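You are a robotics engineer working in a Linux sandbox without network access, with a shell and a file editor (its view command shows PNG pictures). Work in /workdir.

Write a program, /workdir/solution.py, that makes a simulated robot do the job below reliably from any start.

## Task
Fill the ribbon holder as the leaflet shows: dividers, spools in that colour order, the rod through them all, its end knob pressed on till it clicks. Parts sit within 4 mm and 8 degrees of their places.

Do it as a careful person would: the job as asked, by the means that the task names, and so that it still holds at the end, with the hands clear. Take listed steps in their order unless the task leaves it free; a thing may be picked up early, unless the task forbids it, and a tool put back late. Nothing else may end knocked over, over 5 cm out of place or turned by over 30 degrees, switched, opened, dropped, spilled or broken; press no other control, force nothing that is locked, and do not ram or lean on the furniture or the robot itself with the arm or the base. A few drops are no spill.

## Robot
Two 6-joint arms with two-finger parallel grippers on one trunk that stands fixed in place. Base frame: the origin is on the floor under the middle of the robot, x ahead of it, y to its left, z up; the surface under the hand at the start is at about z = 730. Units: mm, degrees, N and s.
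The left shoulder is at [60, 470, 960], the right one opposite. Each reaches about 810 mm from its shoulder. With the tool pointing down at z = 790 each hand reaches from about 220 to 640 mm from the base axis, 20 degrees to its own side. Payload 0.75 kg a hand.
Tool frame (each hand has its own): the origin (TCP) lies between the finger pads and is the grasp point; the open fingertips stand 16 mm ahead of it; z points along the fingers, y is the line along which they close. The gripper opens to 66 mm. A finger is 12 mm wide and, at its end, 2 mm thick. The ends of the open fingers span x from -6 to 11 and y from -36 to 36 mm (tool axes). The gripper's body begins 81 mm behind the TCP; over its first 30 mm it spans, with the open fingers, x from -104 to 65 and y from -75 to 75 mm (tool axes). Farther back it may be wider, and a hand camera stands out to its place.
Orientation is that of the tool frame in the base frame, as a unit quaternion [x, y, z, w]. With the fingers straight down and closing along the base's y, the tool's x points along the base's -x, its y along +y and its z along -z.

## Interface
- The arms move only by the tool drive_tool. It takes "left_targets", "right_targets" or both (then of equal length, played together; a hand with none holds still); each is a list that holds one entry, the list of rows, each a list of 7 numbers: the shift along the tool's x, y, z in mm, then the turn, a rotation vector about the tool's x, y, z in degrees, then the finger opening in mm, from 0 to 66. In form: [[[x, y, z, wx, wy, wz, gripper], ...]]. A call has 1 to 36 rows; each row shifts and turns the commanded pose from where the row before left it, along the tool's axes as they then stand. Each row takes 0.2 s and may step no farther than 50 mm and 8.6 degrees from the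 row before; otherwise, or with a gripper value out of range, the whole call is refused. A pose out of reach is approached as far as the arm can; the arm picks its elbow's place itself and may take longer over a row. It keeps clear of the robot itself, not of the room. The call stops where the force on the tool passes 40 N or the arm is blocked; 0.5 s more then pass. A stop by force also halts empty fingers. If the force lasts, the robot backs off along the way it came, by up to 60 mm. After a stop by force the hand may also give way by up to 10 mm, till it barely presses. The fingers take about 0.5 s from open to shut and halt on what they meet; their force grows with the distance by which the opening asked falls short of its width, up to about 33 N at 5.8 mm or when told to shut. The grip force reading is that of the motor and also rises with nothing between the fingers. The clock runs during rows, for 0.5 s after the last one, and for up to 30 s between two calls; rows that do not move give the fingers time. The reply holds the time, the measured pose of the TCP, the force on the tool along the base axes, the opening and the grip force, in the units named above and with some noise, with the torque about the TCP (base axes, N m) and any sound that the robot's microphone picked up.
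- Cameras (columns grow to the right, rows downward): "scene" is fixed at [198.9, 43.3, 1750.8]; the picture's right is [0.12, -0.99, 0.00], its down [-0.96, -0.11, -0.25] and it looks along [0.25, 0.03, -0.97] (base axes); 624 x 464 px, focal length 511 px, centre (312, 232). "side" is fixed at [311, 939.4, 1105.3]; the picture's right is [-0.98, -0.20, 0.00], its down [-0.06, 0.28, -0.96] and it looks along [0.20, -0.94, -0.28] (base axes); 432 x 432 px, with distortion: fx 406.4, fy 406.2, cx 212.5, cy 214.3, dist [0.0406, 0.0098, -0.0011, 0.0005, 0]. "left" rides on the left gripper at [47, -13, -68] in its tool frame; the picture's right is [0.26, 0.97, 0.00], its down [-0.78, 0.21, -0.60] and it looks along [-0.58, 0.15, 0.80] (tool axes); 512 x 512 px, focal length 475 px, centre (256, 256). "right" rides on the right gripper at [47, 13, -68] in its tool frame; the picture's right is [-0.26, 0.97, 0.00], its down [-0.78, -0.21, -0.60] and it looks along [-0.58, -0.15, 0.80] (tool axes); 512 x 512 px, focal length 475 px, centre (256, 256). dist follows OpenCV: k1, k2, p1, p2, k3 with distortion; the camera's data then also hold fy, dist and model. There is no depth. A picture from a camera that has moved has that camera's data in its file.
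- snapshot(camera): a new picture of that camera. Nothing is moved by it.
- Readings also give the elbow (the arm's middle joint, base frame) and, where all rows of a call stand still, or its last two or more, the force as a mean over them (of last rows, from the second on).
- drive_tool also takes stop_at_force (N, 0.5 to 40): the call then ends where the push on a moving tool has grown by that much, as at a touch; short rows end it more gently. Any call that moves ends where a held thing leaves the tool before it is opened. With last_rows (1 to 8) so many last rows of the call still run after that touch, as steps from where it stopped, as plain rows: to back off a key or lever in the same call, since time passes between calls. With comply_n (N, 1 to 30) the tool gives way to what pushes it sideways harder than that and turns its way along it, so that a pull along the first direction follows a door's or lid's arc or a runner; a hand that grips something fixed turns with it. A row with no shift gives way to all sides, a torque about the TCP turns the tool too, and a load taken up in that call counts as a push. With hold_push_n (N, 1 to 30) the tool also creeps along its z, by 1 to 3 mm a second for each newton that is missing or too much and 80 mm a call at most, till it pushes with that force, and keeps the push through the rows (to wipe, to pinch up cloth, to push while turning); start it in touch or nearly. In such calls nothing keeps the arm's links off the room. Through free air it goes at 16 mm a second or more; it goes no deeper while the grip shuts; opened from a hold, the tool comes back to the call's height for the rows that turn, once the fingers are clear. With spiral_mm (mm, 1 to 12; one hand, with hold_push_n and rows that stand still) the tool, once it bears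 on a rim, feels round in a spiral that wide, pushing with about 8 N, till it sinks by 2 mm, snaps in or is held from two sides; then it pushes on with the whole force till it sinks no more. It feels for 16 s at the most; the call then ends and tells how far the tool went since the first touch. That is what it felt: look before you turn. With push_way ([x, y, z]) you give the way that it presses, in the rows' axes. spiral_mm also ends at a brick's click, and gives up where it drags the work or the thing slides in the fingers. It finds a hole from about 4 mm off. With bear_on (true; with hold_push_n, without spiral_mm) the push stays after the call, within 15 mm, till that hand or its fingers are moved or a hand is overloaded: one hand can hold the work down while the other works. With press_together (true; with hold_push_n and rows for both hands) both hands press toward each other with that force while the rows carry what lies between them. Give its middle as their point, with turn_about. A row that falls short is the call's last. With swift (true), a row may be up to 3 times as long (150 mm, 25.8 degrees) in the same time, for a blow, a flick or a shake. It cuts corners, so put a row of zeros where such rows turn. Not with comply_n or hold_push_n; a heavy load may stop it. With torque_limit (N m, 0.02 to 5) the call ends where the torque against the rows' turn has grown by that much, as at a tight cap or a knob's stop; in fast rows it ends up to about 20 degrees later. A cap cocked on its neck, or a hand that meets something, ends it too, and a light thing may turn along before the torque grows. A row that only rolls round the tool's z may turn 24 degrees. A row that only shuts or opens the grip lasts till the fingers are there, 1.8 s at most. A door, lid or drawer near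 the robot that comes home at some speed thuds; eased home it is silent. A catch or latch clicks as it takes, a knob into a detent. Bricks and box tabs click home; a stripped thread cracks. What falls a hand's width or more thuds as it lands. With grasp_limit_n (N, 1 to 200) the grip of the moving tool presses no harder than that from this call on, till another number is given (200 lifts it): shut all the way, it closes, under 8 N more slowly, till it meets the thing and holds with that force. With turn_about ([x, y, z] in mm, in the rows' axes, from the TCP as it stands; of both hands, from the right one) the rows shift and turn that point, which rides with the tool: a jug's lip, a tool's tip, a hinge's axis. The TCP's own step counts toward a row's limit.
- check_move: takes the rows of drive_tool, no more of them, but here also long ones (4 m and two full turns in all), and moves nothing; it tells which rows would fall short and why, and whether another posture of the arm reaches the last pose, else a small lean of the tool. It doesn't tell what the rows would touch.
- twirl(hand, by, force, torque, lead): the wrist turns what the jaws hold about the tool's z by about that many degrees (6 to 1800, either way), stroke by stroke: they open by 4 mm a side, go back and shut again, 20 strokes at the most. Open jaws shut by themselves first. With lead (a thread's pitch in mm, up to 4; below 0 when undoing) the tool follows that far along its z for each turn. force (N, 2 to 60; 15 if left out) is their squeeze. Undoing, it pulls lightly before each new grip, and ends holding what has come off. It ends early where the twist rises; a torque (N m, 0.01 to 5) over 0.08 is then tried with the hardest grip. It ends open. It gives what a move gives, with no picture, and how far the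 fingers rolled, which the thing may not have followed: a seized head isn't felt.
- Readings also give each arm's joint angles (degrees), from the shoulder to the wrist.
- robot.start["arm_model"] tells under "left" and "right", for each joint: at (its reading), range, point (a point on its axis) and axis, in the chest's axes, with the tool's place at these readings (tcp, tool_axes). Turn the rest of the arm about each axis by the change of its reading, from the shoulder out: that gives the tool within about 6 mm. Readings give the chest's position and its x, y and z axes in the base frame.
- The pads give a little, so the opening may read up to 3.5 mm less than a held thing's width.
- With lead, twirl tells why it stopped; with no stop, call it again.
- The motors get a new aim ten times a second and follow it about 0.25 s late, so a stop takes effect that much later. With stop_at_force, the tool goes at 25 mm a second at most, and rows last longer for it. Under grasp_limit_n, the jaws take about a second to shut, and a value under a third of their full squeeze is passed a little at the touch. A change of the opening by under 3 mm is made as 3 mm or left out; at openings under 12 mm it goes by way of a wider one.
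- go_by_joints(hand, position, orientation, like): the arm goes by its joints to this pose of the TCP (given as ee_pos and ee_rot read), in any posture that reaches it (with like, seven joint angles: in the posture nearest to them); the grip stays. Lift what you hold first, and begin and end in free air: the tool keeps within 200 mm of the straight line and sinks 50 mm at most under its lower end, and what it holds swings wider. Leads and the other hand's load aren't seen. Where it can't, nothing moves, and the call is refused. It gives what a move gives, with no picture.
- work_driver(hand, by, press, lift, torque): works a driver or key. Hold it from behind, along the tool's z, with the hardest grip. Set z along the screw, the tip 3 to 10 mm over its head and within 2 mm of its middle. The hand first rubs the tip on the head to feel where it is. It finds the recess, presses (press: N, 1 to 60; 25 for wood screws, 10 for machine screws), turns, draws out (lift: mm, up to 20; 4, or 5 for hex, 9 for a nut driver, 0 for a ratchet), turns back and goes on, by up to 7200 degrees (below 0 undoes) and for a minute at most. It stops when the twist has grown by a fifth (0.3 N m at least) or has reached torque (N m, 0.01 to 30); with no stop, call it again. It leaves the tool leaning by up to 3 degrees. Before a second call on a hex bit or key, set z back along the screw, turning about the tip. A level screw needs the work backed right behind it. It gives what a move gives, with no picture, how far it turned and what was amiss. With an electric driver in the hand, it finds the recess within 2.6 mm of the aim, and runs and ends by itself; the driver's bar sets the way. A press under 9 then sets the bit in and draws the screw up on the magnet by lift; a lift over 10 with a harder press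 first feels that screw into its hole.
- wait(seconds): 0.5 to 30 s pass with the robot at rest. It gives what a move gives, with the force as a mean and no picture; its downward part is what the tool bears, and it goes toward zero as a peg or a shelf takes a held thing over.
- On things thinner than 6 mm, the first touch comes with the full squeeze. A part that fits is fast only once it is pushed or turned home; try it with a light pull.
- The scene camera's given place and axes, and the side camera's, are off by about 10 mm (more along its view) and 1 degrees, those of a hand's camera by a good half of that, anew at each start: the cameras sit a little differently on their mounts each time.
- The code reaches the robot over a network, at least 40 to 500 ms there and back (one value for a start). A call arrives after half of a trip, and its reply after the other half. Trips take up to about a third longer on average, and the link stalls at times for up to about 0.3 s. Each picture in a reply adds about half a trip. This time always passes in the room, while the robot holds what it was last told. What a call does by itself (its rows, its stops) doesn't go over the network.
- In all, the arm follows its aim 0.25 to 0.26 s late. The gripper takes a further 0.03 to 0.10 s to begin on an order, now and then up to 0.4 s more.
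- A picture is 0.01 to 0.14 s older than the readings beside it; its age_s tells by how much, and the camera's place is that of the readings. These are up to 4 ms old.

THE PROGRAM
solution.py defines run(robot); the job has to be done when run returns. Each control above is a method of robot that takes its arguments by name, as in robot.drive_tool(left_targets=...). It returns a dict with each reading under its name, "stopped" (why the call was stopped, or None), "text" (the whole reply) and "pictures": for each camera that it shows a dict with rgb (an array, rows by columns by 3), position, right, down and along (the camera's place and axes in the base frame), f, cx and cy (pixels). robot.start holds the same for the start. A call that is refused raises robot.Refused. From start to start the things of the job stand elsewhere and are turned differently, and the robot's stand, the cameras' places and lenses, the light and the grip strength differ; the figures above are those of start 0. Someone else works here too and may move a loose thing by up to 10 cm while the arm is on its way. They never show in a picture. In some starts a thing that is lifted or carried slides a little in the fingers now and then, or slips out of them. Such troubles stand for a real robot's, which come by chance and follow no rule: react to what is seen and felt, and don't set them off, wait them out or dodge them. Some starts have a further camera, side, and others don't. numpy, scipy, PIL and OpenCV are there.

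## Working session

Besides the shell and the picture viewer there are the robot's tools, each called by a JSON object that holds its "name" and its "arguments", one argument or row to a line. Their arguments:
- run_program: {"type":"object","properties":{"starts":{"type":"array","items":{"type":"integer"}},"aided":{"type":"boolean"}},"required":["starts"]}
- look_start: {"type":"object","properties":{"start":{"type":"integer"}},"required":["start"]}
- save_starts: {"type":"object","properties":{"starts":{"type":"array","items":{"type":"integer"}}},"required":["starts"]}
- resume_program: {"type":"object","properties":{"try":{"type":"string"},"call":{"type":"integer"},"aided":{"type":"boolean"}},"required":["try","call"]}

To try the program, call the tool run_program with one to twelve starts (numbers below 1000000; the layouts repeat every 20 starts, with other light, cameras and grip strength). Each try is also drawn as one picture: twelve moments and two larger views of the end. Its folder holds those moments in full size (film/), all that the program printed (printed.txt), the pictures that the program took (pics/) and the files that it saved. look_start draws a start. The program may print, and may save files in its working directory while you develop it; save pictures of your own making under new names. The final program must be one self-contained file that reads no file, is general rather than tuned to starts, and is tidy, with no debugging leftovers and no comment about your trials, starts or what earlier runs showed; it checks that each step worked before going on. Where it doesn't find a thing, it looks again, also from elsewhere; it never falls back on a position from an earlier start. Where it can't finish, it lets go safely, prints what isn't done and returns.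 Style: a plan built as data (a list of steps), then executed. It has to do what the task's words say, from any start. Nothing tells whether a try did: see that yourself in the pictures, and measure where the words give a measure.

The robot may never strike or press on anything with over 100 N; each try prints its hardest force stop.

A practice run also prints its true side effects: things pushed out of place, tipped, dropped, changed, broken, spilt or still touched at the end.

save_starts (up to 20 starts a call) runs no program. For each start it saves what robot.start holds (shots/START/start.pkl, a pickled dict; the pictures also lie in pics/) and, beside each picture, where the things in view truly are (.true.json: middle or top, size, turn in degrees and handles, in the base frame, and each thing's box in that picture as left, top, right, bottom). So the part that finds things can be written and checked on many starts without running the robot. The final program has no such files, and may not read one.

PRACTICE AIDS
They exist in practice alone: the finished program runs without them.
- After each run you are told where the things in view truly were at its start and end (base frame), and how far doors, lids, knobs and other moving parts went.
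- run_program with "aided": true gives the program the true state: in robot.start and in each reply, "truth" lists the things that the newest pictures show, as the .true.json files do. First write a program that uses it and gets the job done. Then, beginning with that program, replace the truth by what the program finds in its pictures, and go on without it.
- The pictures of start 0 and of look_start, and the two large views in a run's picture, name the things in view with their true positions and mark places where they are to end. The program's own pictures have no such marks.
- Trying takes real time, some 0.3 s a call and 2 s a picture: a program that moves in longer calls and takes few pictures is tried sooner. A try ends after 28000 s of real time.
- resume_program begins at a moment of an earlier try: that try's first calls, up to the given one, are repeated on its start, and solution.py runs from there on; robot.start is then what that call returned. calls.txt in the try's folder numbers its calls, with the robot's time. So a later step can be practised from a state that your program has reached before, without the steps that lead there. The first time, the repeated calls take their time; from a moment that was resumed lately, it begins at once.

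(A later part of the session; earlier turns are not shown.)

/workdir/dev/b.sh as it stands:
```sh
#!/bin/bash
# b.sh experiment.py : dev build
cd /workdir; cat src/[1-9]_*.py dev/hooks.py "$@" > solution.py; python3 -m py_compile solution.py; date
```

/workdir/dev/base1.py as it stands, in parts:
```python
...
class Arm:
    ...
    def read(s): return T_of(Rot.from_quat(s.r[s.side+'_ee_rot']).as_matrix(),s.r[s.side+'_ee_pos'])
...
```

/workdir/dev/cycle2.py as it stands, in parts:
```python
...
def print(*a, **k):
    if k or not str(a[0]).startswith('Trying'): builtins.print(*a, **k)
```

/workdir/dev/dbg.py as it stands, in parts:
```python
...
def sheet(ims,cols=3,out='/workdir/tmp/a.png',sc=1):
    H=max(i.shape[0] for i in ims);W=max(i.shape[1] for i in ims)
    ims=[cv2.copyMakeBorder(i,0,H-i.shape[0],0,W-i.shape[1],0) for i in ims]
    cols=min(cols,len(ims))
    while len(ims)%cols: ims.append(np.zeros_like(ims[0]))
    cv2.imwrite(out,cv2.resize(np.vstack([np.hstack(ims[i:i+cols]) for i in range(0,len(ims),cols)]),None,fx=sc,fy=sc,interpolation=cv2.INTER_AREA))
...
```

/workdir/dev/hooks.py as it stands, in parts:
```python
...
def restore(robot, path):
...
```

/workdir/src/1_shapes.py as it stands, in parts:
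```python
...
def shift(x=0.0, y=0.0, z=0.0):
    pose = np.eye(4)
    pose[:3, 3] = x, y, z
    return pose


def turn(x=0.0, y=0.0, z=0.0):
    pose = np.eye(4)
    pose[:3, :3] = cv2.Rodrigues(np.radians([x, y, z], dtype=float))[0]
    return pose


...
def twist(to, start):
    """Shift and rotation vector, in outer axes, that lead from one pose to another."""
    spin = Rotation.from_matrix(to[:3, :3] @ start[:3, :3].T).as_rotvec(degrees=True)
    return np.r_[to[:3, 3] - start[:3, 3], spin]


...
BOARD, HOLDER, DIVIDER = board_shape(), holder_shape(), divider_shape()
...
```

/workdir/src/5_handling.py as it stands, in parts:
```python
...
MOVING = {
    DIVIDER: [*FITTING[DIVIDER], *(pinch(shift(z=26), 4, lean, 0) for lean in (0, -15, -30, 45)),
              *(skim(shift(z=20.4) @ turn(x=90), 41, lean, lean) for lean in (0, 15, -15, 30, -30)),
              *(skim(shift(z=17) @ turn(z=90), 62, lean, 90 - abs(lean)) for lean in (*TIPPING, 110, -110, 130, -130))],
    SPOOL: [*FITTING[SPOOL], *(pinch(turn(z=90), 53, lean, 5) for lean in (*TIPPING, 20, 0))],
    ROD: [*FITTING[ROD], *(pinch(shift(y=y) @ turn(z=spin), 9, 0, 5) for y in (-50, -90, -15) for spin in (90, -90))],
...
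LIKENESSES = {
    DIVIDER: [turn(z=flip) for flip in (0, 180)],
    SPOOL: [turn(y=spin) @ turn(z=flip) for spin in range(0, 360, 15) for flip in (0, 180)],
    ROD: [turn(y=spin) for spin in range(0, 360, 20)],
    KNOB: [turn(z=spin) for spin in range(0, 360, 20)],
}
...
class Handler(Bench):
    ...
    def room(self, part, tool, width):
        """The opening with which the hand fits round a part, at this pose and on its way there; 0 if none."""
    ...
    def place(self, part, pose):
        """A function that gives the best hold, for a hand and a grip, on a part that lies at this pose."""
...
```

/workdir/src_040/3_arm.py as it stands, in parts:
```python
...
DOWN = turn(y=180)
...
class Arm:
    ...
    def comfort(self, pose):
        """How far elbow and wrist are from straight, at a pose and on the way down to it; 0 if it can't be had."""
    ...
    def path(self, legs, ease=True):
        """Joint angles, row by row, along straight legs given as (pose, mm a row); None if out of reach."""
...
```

```bash
cd /workdir; python3 - <<'E'
import sys,glob,cv2,re
sys.path.insert(0,'/workdir/dev');from dbg import sheet
ims=[]
for r,c in ((101,566),(105,1824),(105,3074),(107,201),(107,575),(107,931),(107,1285),(108,190),(108,564),(108,901)):
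    L=[l for l in open(f'/workdir/runs/047_start{r}/dev.txt') if 'CYCLE FAILED' in l]
    c=min((int(re.findall(r'c(\d+)',l)[0]) for l in L),key=lambda k:abs(k-c))
    ims+=[cv2.imread(f'/workdir/runs/047_start{r}/v%03d.jpg'%c)]
sheet(ims,4,sc=0.62)
E
```

```text
(no output)
```

View /workdir/tmp/a.png

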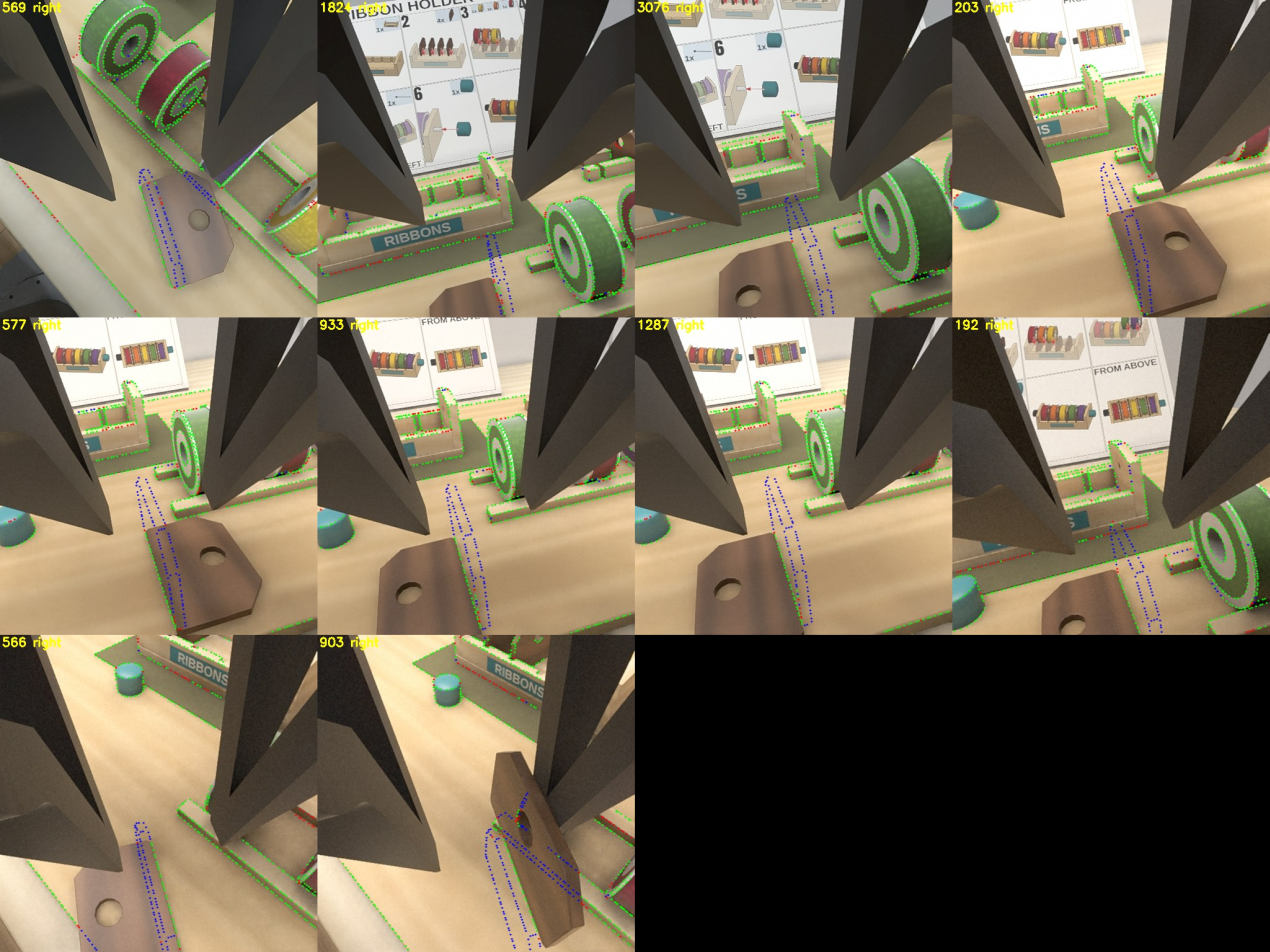

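```bash
cd /workdir; grep -E "route|TROUBLE|LOCATE|strip|stands" runs/047_start101/dev.txt | sed -n '/c56[0-9]/,$p' | cut -c1-150 | head -12; cat > dev/stick2.py <<'E'

def run(robot):
    last = [robot.start]
    def go(dz, opening, n=1):
        R = Rotation.from_quat(last[0]['right_ee_rot']).as_matrix()
        last[0] = robot.drive_tool(right_targets=[[[*(R.T @ (0, 0, dz / n)).tolist(), 0, 0, 0, opening]] * n])
        return last[0]
    go(0, 3.4); go(0, 6.8)
    go(0, 32); go(40, 32, 7)
    print('gap', go(0, 0)['right_opening'])
    go(0, 32); go(30, 32, 2)
    for o in (0.5, 1, 1.5, 2, 2.5, 3, 3.5):
        go(0, 20); r = go(0, o); print(o, r['right_opening'], r['right_grip_force'], end='; ')
E
dev/b.sh dev/stick2.py
```

```text
[c564 t702]   strip 5 [-0.4 -0.7 -1.7 -0.5  0.2  0.1] [-5.2 -9.6  1.6]
[c565 t704]   strip 9 [-0.4 -0.7 -4.1 -0.6  0.3 -0. ] [-2.7 -5.9  2.7]
[c575 t721] LOCATE divider 2 [-165.1 -207.4   15. ] [-180.1 -199.9    6.3   73.6   43.9   53.1] 134 0.95 1.5
[c575 t721] route divider 2 left width 62 open 66 ease 46 tool [-164.8 -208.1   23.9    2.1    1.4  -26.4] grip [ -0.  -14.9  19.6  61.9 -61.9  73.7] 
[c600 t776]   stands [ 0.1 -1.1  0.  -0.  -0.   0.1]
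[c600 t776] route divider 2 left width 62 open 66 ease 50 tool [-176.4   14.1   15.8   31.1   31.4  -85.5] grip [ -0.  -13.8  28.6  39.  -39.   83.7] 
[c629 t816] TROUBLE slot divider 2 into its grooves the divider 2 is not where it was expected
[c636 t832] LOCATE divider 2 [-179.  -73.   15.] [-177.2  -55.3    6.1   92.3    1.6   -0.8] 138 0.91 1.5
[c648 t871] LOCATE divider 2 [-179.   -68.2   15. ] [-176.9  -49.1    3.2   86.2    0.6   -0.8] 142 0.91 1.5
[c660 t913] LOCATE divider 2 [-179.4  -63.1   15. ] [-176.5  -44.4    2.    90.    -0.2   -0.2] 122 0.90 0.0
[c671 t950] LOCATE divider 2 [-176.5  -58.1   15. ] [-174.3  -40.1    6.1   92.3    1.    -1.3] 139 0.91 1.5
[c683 t989] LOCATE divider 2 [-173.3  -53.9   15. ] [-170.4  -34.5    2.4   86.1    0.5   -1.1] 143 0.92 1.5
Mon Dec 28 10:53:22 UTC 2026
```

{"name": "resume_program", "arguments": {
  "try": "041_start108",
  "call": 374,
  "aided": true
}}

```text
start 108: the program ran to its end; ended at 578 s after 21 calls; force stops 0; side effects: none; picture: runs/048_start108/film.png
truly, at the start (base frame, mm): ribbon spool middle [330.0, -25.0, 765.0], turned 0.0 degrees; ribbon spool middle [330.0, -181.0, 765.0], turned 0.0 degrees; ribbon spool middle [330.0, -129.0, 765.0], turned 0.0 degrees; ribbon spool middle [330.0, 27.0, 765.0], turned 0.0 degrees; ribbon spool middle [330.0, -77.0, 765.0], turned 0.0 degrees; divider middle [480.0, -68.0, 759.0], turned -90.0 degrees; divider middle [480.0, -108.0, 759.0], turned -90.0 degrees; divider middle [480.0, -148.0, 759.0], turned -90.0 degrees; divider middle [480.0, -188.0, 759.0], turned -90.0 degrees; spool rod middle [310.0, 324.0, 757.0], turned -179.0 degrees; end knob middle [364.0, 163.0, 748.0], turned 170.0 degrees; ribbon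 holder middle [440.0, 122.0, 767.0], turned -90.0 degrees; ribbon work board middle [400.0, 122.0, 744.0], turned -90.0 degrees
truly, at the end (base frame, mm): ribbon spool middle [330.0, -25.0, 766.0], turned 0.0 degrees; ribbon spool middle [330.0, -181.0, 766.0], turned 0.0 degrees; ribbon spool middle [330.0, -129.0, 766.0], turned 0.0 degrees; ribbon spool middle [330.0, 27.0, 766.0], turned 0.0 degrees; ribbon spool middle [330.0, -77.0, 766.0], turned 0.0 degrees; divider middle [440.0, 165.0, 769.0], turned -90.0 degrees; divider middle [261.0, 19.0, 759.0], turned -31.0 degrees; divider middle [480.0, -148.0, 759.0], turned -90.0 degrees; divider middle [480.0, -188.0, 759.0], turned -90.0 degrees; spool rod middle [310.0, 324.0, 757.0], turned -179.0 degrees; end knob middle [364.0, 163.0, 748.0], turned 170.0 degrees; ribbon work board middle [400.0, 122.0, 744.0], turned -90.0 degrees; ribbon holder middle [439.0, 123.0, 767.0], turned -90.0 degrees; leaf pane middle [396.0, 608.0, 739.0], turned 0.0 degrees; leaf pane middle [394.0, 692.0, 739.0], turned -94.0 degrees; leaf pane middle [502.0, 596.0, 739.0], turned 144.0 degrees
gap 2.4
0.5 0.0 17.2; 1 0.0 19.1; 1.5 1.9 0.0; 2 1.9 0.0; 2.5 1.9 0.0; 3 1.9 0.0; 3.5 4.0 0.0;
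```

{"name": "resume_program", "arguments": {
  "try": "041_start101",
  "call": 649,
  "aided": true
}}

```text
start 101: the program ran to its end; ended at 887 s after 21 calls; force stops 0; side effects: none; picture: runs/049_start101/film.png
truly, at the start (base frame, mm): ribbon spool middle [330.0, 25.0, 765.0], turned 0.0 degrees; ribbon spool middle [330.0, -131.0, 765.0], turned 0.0 degrees; ribbon spool middle [330.0, -79.0, 765.0], turned 0.0 degrees; ribbon spool middle [330.0, 77.0, 765.0], turned 0.0 degrees; ribbon spool middle [330.0, -27.0, 765.0], turned 0.0 degrees; divider middle [480.0, -18.0, 759.0], turned -90.0 degrees; divider middle [480.0, -58.0, 759.0], turned -90.0 degrees; divider middle [480.0, -98.0, 759.0], turned -90.0 degrees; divider middle [480.0, -138.0, 759.0], turned -90.0 degrees; spool rod middle [310.0, 374.0, 757.0], turned -179.0 degrees; end knob middle [325.0, 231.0, 748.0], turned 84.0 degrees; ribbon holder middle [440.0, 172.0, 767.0], turned -90.0 degrees; ribbon work board middle [400.0, 172.0, 744.0], turned -90.0 degrees
truly, at the end (base frame, mm): ribbon spool middle [330.0, 25.0, 766.0], turned 0.0 degrees; ribbon spool middle [330.0, -131.0, 766.0], turned 0.0 degrees; ribbon spool middle [330.0, -79.0, 766.0], turned 0.0 degrees; ribbon spool middle [330.0, 77.0, 766.0], turned 0.0 degrees; ribbon spool middle [330.0, -27.0, 766.0], turned 0.0 degrees; divider middle [440.0, 214.0, 769.0], turned -89.0 degrees; divider middle [440.0, 185.0, 769.0], turned -90.0 degrees; divider middle [440.0, 158.0, 769.0], turned -90.0 degrees; divider middle [281.0, -21.0, 745.0], turned -9.0 degrees; spool rod middle [310.0, 374.0, 757.0], turned -179.0 degrees; end knob middle [325.0, 231.0, 748.0], turned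 84.0 degrees; ribbon work board middle [400.0, 172.0, 744.0], turned -90.0 degrees; ribbon holder middle [440.0, 172.0, 767.0], turned -90.0 degrees; leaf pane middle [396.0, 658.0, 739.0], turned 0.0 degrees; leaf pane middle [501.0, 647.0, 739.0], turned 144.0 degrees; leaf pane middle [494.0, 724.0, 739.0], turned 38.0 degrees
gap 3.3
0.5 3.0 33.3; 1 0.0 24.7; 1.5 1.9 0.0; 2 1.9 0.0; 2.5 1.9 0.1; 3 1.9 0.1; 3.5 4.1 0.0;
```

```bash
cd /workdir; sed -n '/^\[c600 /,$p' runs/047_start101/dev.txt | grep -v -E "look|find_holder|miss" | cut -c1-175 | head -42; cat > dev/stick2.py <<'E'

def run(robot):
    last = [robot.start]
    def go(dz, opening, n=1):
        R = Rotation.from_quat(last[0]['right_ee_rot']).as_matrix()
        last[0] = robot.drive_tool(right_targets=[[[*(R.T @ (0, 0, dz / n)).tolist(), 0, 0, 0, opening]] * n])
        return last[0]
    r = go(0, 2); print('light', r['right_opening'], r['right_grip_force'])
    r = go(15, 2, 3); print('up', r['right_opening'], r['right_grip_force']); go(-17, 2, 5)
    go(0, 6.8)
    go(0, 32); go(40, 32, 7)
    print('gap', go(0, 0)['right_opening'])
    go(0, 32)
E
dev/b.sh dev/stick2.py
```

```text
[c600 t776]   stands [ 0.1 -1.1  0.  -0.  -0.   0.1]
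[c600 t776] route divider 2 left width 62 open 66 ease 50 tool [-176.4   14.1   15.8   31.1   31.4  -85.5] grip [ -0.  -13.8  28.6  39.  -39.   83.7] spot (array([-178.,  -50.
[c614 t793]   sunk [-0.6  0.5 -0.2 -0.1  0.2 -0.1] [-0.3  1.3 11.3]
[c616 t796]   gap 60.7 33.4 [ 0.  -1.   0.2 -0.  -0.1  0.3]
[c617 t797]   lifted 16.7
[c622 t810]   lower 2.2 [-0.3  2.3  1.8  0.6  0.2  0.2] [-1.5  0.9  2.8]
[c623 t811]   lower -2.7 [ 1.2 -1.9  0.5 -0.2  0.   0. ] [-3.1  4.8  8.8]
[c629 t816] TROUBLE slot divider 2 into its grooves the divider 2 is not where it was expected
[c636 t832] LOCATE divider 2 [-179.  -73.   15.] [-177.2  -55.3    6.1   92.3    1.6   -0.8] 138 0.91 1.5
[c636 t832] DRAG divider 2 left [ 0. 30.  0.] [-177.   -75.6   23.3    0.     0.     0. ]
[c641 t856]   dragged [-1.3 -2.3 -3.  -0.3 -0.  -0.1] [ 1.5 -6.1 -1.6]
[c648 t871] LOCATE divider 2 [-179.   -68.2   15. ] [-176.9  -49.1    3.2   86.2    0.6   -0.8] 142 0.91 1.5
[c648 t871] DRAG divider 2 left [ 0. 30.  0.] [-176.9  -69.4   22.6    0.     0.     0. ]
[c654 t901]   dragged [ 0.   0.7 -3.8 -0.3  0.1 -0. ] [ 3.7 -5.7 -2.6]
[c660 t913] LOCATE divider 2 [-179.4  -63.1   15. ] [-176.5  -44.4    2.    90.    -0.2   -0.2] 122 0.90 0.0
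[c660 t913] DRAG divider 2 left [15. 26.  0.] [-176.6  -64.7   20.     0.     0.     0. ]
[c665 t938]   dragged [-3.5 -5.6 -1.  -0.8 -0.2 -0.3] [ 2.9 -7.3 -0.2]
[c671 t950] LOCATE divider 2 [-176.5  -58.1   15. ] [-174.3  -40.1    6.1   92.3    1.    -1.3] 139 0.91 1.5
[c671 t950] DRAG divider 2 left [15. 26.  0.] [-174.3  -60.4   23.3    0.     0.     0. ]
[c676 t975]   dragged [-3.  -4.6 -3.2 -0.3 -0.2 -0. ] [ 2.9 -6.7 -2. ]
[c683 t989] LOCATE divider 2 [-173.3  -53.9   15. ] [-170.4  -34.5    2.4   86.1    0.5   -1.1] 143 0.92 1.5
[c683 t989] DRAG divider 2 left [26. 15.  0.] [-170.5  -54.8   21.8    0.     0.     0. ]
[c689 t1021]   dragged [-2.1 -4.  -2.7 -0.3 -0.  -0.3] [-3.5  2.3  4.1]
[c695 t1033] LOCATE divider 2 [-167.2  -51.6   15. ] [-164.5  -32.7    2.    90.     0.1    0.1] 123 0.87 0.0
[c695 t1033] DRAG divider 2 left [26. 15.  0.] [-164.4  -53.    20.     0.     0.     0. ]
[c700 t1059]   dragged [-4.2 -3.7 -3.6 -0.1  0.2 -0.5] [-6.3  5.   5.4]
[c707 t1076] LOCATE divider 2 [ 254.  -115.9   15. ] [-138.2  -17.7    2.    90.     0.     0. ] 0 0.00 1.5
[c712 t1091] LOCATE divider 2 [ 244.1 -219.3   15. ] [ 266.3 -219.     3.    25.5  -66.2  -93. ] 66 0.92 1.5
[c712 t1091] TROUBLE slot divider 2 into its grooves the divider 2 did not get within reach
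[c715 t1100] TROUBLE slot divider 2 into its grooves the divider 2 lies so that no hand can take it
[c716 t1100] TROUBLE slot divider 2 into its grooves the divider 2 lies so that no hand can take it
[c717 t1100] TROUBLE slot divider 2 into its grooves the divider 2 lies so that no hand can take it
[c718 t1100] TROUBLE slot divider 2 into its grooves the divider 2 lies so that no hand can take it
[c718 t1100] FAILED 1
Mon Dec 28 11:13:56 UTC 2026
```

{"name": "resume_program", "arguments": {
  "try": "041_start108",
  "call": 368,
  "aided": true
}}

```text
start 108: the program ran to its end; ended at 555 s after 8 calls; force stops 0; side effects: none; picture: runs/050_start108/film.png
truly, at the start (base frame, mm): ribbon spool middle [330.0, -25.0, 765.0], turned 0.0 degrees; ribbon spool middle [330.0, -181.0, 765.0], turned 0.0 degrees; ribbon spool middle [330.0, -129.0, 765.0], turned 0.0 degrees; ribbon spool middle [330.0, 27.0, 765.0], turned 0.0 degrees; ribbon spool middle [330.0, -77.0, 765.0], turned 0.0 degrees; divider middle [480.0, -68.0, 759.0], turned -90.0 degrees; divider middle [480.0, -108.0, 759.0], turned -90.0 degrees; divider middle [480.0, -148.0, 759.0], turned -90.0 degrees; divider middle [480.0, -188.0, 759.0], turned -90.0 degrees; spool rod middle [310.0, 324.0, 757.0], turned -179.0 degrees; end knob middle [364.0, 163.0, 748.0], turned 170.0 degrees; ribbon holder middle [440.0, 122.0, 767.0], turned -90.0 degrees; ribbon work board middle [400.0, 122.0, 744.0], turned -90.0 degrees
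truly, at the end (base frame, mm): ribbon spool middle [330.0, -25.0, 766.0], turned 0.0 degrees; ribbon spool middle [330.0, -181.0, 766.0], turned 0.0 degrees; ribbon spool middle [330.0, -129.0, 766.0], turned 0.0 degrees; ribbon spool middle [330.0, 27.0, 766.0], turned 0.0 degrees; ribbon spool middle [330.0, -77.0, 766.0], turned 0.0 degrees; divider middle [440.0, 165.0, 769.0], turned -90.0 degrees; divider middle [263.0, 23.0, 759.0], turned -29.0 degrees; divider middle [480.0, -148.0, 759.0], turned -90.0 degrees; divider middle [480.0, -188.0, 759.0], turned -90.0 degrees; spool rod middle [310.0, 324.0, 757.0], turned -179.0 degrees; end knob middle [364.0, 163.0, 748.0], turned 170.0 degrees; ribbon work board middle [400.0, 122.0, 744.0], turned -90.0 degrees; ribbon holder middle [439.0, 123.0, 767.0], turned -90.0 degrees; leaf pane middle [396.0, 608.0, 739.0], turned 0.0 degrees; leaf pane middle [394.0, 692.0, 739.0], turned -94.0 degrees; leaf pane middle [502.0, 596.0, 739.0], turned 144.0 degrees
light 3.4 24.2
up 3.8 7.9
gap 0.0
```

{"name": "resume_program", "arguments": {
  "try": "041_start101",
  "call": 643,
  "aided": true
}}

```text
start 101: the program ran to its end; ended at 866 s after 8 calls; force stops 0; side effects: none; picture: runs/051_start101/film.png
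truly, at the start (base frame, mm): ribbon spool middle [330.0, 25.0, 765.0], turned 0.0 degrees; ribbon spool middle [330.0, -131.0, 765.0], turned 0.0 degrees; ribbon spool middle [330.0, -79.0, 765.0], turned 0.0 degrees; ribbon spool middle [330.0, 77.0, 765.0], turned 0.0 degrees; ribbon spool middle [330.0, -27.0, 765.0], turned 0.0 degrees; divider middle [480.0, -18.0, 759.0], turned -90.0 degrees; divider middle [480.0, -58.0, 759.0], turned -90.0 degrees; divider middle [480.0, -98.0, 759.0], turned -90.0 degrees; divider middle [480.0, -138.0, 759.0], turned -90.0 degrees; spool rod middle [310.0, 374.0, 757.0], turned -179.0 degrees; end knob middle [325.0, 231.0, 748.0], turned 84.0 degrees; ribbon holder middle [440.0, 172.0, 767.0], turned -90.0 degrees; ribbon work board middle [400.0, 172.0, 744.0], turned -90.0 degrees
truly, at the end (base frame, mm): ribbon spool middle [330.0, 25.0, 766.0], turned 0.0 degrees; ribbon spool middle [330.0, -131.0, 766.0], turned 0.0 degrees; ribbon spool middle [330.0, -79.0, 766.0], turned 0.0 degrees; ribbon spool middle [330.0, 77.0, 766.0], turned 0.0 degrees; ribbon spool middle [330.0, -27.0, 766.0], turned 0.0 degrees; divider middle [440.0, 214.0, 769.0], turned -89.0 degrees; divider middle [440.0, 185.0, 769.0], turned -90.0 degrees; divider middle [440.0, 158.0, 769.0], turned -90.0 degrees; divider middle [261.0, 2.0, 759.0], turned -37.0 degrees; spool rod middle [310.0, 374.0, 757.0], turned -179.0 degrees; end knob middle [325.0, 231.0, 748.0], turned 84.0 degrees; ribbon work board middle [400.0, 172.0, 744.0], turned -90.0 degrees; ribbon holder middle [440.0, 172.0, 767.0], turned -90.0 degrees; leaf pane middle [396.0, 658.0, 739.0], turned 0.0 degrees; leaf pane middle [501.0, 647.0, 739.0], turned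 144.0 degrees; leaf pane middle [494.0, 724.0, 739.0], turned 38.0 degrees
light 3.0 33.2
up 3.7 10.4
gap 0.0
```

```bash
cd /workdir; sed -i 's/go(0, 2); print/go(0, 0); print/; s/go(15, 2, 3)/go(15, 0, 3)/; s/go(-17, 2, 5)/go(-17, 0, 5)/' dev/stick2.py; dev/b.sh dev/stick2.py; cat > dev/off.py <<'E'
# off.py : offline job from a checkpoint
import sys,glob,pickle,time
exec(''.join(open(f).read() for f in sorted(glob.glob('/workdir/src/[1-9]_*.py'))+['/workdir/dev/hooks.py']))
def say(*a): pass
class R: 
    class Refused(Exception): pass
def offline(path): return restore(R(),'/workdir/runs/'+path)
E
cat > tmp/t.py <<'E'
exec(open('/workdir/dev/off.py').read())
job=offline('047_start101/cp_slot_divider0.pkl'); part=job.dividers[1]
part.pose=shift(-176.5,-44.4,2)@turn(x=90)
pl=job.place(part,part.pose)
for g in MOVING[DIVIDER]:
    for arm in job.arms:
        for lk in LIKENESSES[DIVIDER]:
            t=part.pose@lk@g.tool; r=job.room(part,t,g.width)
            if r: print(arm.side,g.width,twist(t,DOWN),r,arm.comfort(t))
E
python3 tmp/t.py
```

```text
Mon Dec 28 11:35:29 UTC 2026
left 41 [-176.5  -64.8   16.3    0.     0.   180. ] 66 0
right 41 [-176.5  -64.8   16.3    0.     0.   180. ] 66 0
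left 41 [-172.5  -64.8   17.1   23.5    0.   178.5] 66 90.39565900708314
right 41 [-172.5  -64.8   17.1   23.5    0.   178.5] 66 0
left 41 [-180.5  -64.8   17.1  -23.5    0.   178.5] 66 0
right 41 [-180.5  -64.8   17.1  -23.5    0.   178.5] 66 0
left 41 [-185.   -64.8   16.7  -46.6    0.   173.9] 66 0
right 41 [-185.   -64.8   16.7  -46.6    0.   173.9] 66 0
left 62 [-176.5  -55.9   17.1  -15.7  -15.7  -89. ] 66 55.37087347148358
right 62 [-176.5  -55.9   17.1  -15.7  -15.7  -89. ] 66 0
left 62 [-176.5  -55.9   17.1  -15.7   15.7   89. ] 66 55.20546285862565
right 62 [-176.5  -55.9   17.1  -15.7   15.7   89. ] 66 0
left 62 [-176.5  -49.8   15.8  -31.3  -31.3  -86. ] 66 72.4121850770117
right 62 [-176.5  -49.8   15.8  -31.3  -31.3  -86. ] 66 0
left 62 [-176.5  -49.8   15.8  -31.3   31.3   86. ] 66 72.67085223695311
right 62 [-176.5  -49.8   15.8  -31.3   31.3   86. ] 66 0
```

{"name": "resume_program", "arguments": {
  "try": "041_start108",
  "call": 368,
  "aided": true
}}

```text
start 108: the program ran to its end; ended at 554 s after 8 calls; force stops 0; side effects: none; picture: runs/052_start108/film.png
truly, at the start (base frame, mm): ribbon spool middle [330.0, -25.0, 765.0], turned 0.0 degrees; ribbon spool middle [330.0, -181.0, 765.0], turned 0.0 degrees; ribbon spool middle [330.0, -129.0, 765.0], turned 0.0 degrees; ribbon spool middle [330.0, 27.0, 765.0], turned 0.0 degrees; ribbon spool middle [330.0, -77.0, 765.0], turned 0.0 degrees; divider middle [480.0, -68.0, 759.0], turned -90.0 degrees; divider middle [480.0, -108.0, 759.0], turned -90.0 degrees; divider middle [480.0, -148.0, 759.0], turned -90.0 degrees; divider middle [480.0, -188.0, 759.0], turned -90.0 degrees; spool rod middle [310.0, 324.0, 757.0], turned -179.0 degrees; end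 knob middle [364.0, 163.0, 748.0], turned 170.0 degrees; ribbon holder middle [440.0, 122.0, 767.0], turned -90.0 degrees; ribbon work board middle [400.0, 122.0, 744.0], turned -90.0 degrees
truly, at the end (base frame, mm): ribbon spool middle [330.0, -25.0, 766.0], turned 0.0 degrees; ribbon spool middle [330.0, -181.0, 766.0], turned 0.0 degrees; ribbon spool middle [330.0, -129.0, 766.0], turned 0.0 degrees; ribbon spool middle [330.0, 27.0, 766.0], turned 0.0 degrees; ribbon spool middle [330.0, -77.0, 766.0], turned 0.0 degrees; divider middle [440.0, 165.0, 769.0], turned -90.0 degrees; divider middle [263.0, 24.0, 759.0], turned -29.0 degrees; divider middle [480.0, -148.0, 759.0], turned -90.0 degrees; divider middle [480.0, -188.0, 759.0], turned -90.0 degrees; spool rod middle [310.0, 324.0, 757.0], turned -179.0 degrees; end knob middle [364.0, 163.0, 748.0], turned 170.0 degrees; ribbon work board middle [400.0, 122.0, 744.0], turned -90.0 degrees; ribbon holder middle [439.0, 123.0, 767.0], turned -90.0 degrees; leaf pane middle [396.0, 608.0, 739.0], turned 0.0 degrees; leaf pane middle [394.0, 692.0, 739.0], turned -94.0 degrees; leaf pane middle [502.0, 596.0, 739.0], turned 144.0 degrees
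light 3.4 24.2
up 3.4 24.0
gap 0.0
```

{"name": "resume_program", "arguments": {
  "try": "041_start101",
  "call": 643,
  "aided": true
}}

```text
start 101: the program ran to its end; ended at 865 s after 8 calls; force stops 0; side effects: none; picture: runs/053_start101/film.png
truly, at the start (base frame, mm): ribbon spool middle [330.0, 25.0, 765.0], turned 0.0 degrees; ribbon spool middle [330.0, -131.0, 765.0], turned 0.0 degrees; ribbon spool middle [330.0, -79.0, 765.0], turned 0.0 degrees; ribbon spool middle [330.0, 77.0, 765.0], turned 0.0 degrees; ribbon spool middle [330.0, -27.0, 765.0], turned 0.0 degrees; divider middle [480.0, -18.0, 759.0], turned -90.0 degrees; divider middle [480.0, -58.0, 759.0], turned -90.0 degrees; divider middle [480.0, -98.0, 759.0], turned -90.0 degrees; divider middle [480.0, -138.0, 759.0], turned -90.0 degrees; spool rod middle [310.0, 374.0, 757.0], turned -179.0 degrees; end knob middle [325.0, 231.0, 748.0], turned 84.0 degrees; ribbon holder middle [440.0, 172.0, 767.0], turned -90.0 degrees; ribbon work board middle [400.0, 172.0, 744.0], turned -90.0 degrees
truly, at the end (base frame, mm): ribbon spool middle [330.0, 25.0, 766.0], turned 0.0 degrees; ribbon spool middle [330.0, -131.0, 766.0], turned 0.0 degrees; ribbon spool middle [330.0, -79.0, 766.0], turned 0.0 degrees; ribbon spool middle [330.0, 77.0, 766.0], turned 0.0 degrees; ribbon spool middle [330.0, -27.0, 766.0], turned 0.0 degrees; divider middle [440.0, 214.0, 769.0], turned -89.0 degrees; divider middle [440.0, 185.0, 769.0], turned -90.0 degrees; divider middle [440.0, 158.0, 769.0], turned -90.0 degrees; divider middle [275.0, -10.0, 745.0], turned -28.0 degrees; spool rod middle [310.0, 374.0, 757.0], turned -179.0 degrees; end knob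 middle [325.0, 231.0, 748.0], turned 84.0 degrees; ribbon work board middle [400.0, 172.0, 744.0], turned -90.0 degrees; ribbon holder middle [440.0, 172.0, 767.0], turned -90.0 degrees; leaf pane middle [396.0, 658.0, 739.0], turned 0.0 degrees; leaf pane middle [393.0, 742.0, 739.0], turned -94.0 degrees; leaf pane middle [501.0, 647.0, 739.0], turned 144.0 degrees
light 3.0 33.2
up 3.0 33.1
gap 0.0
```

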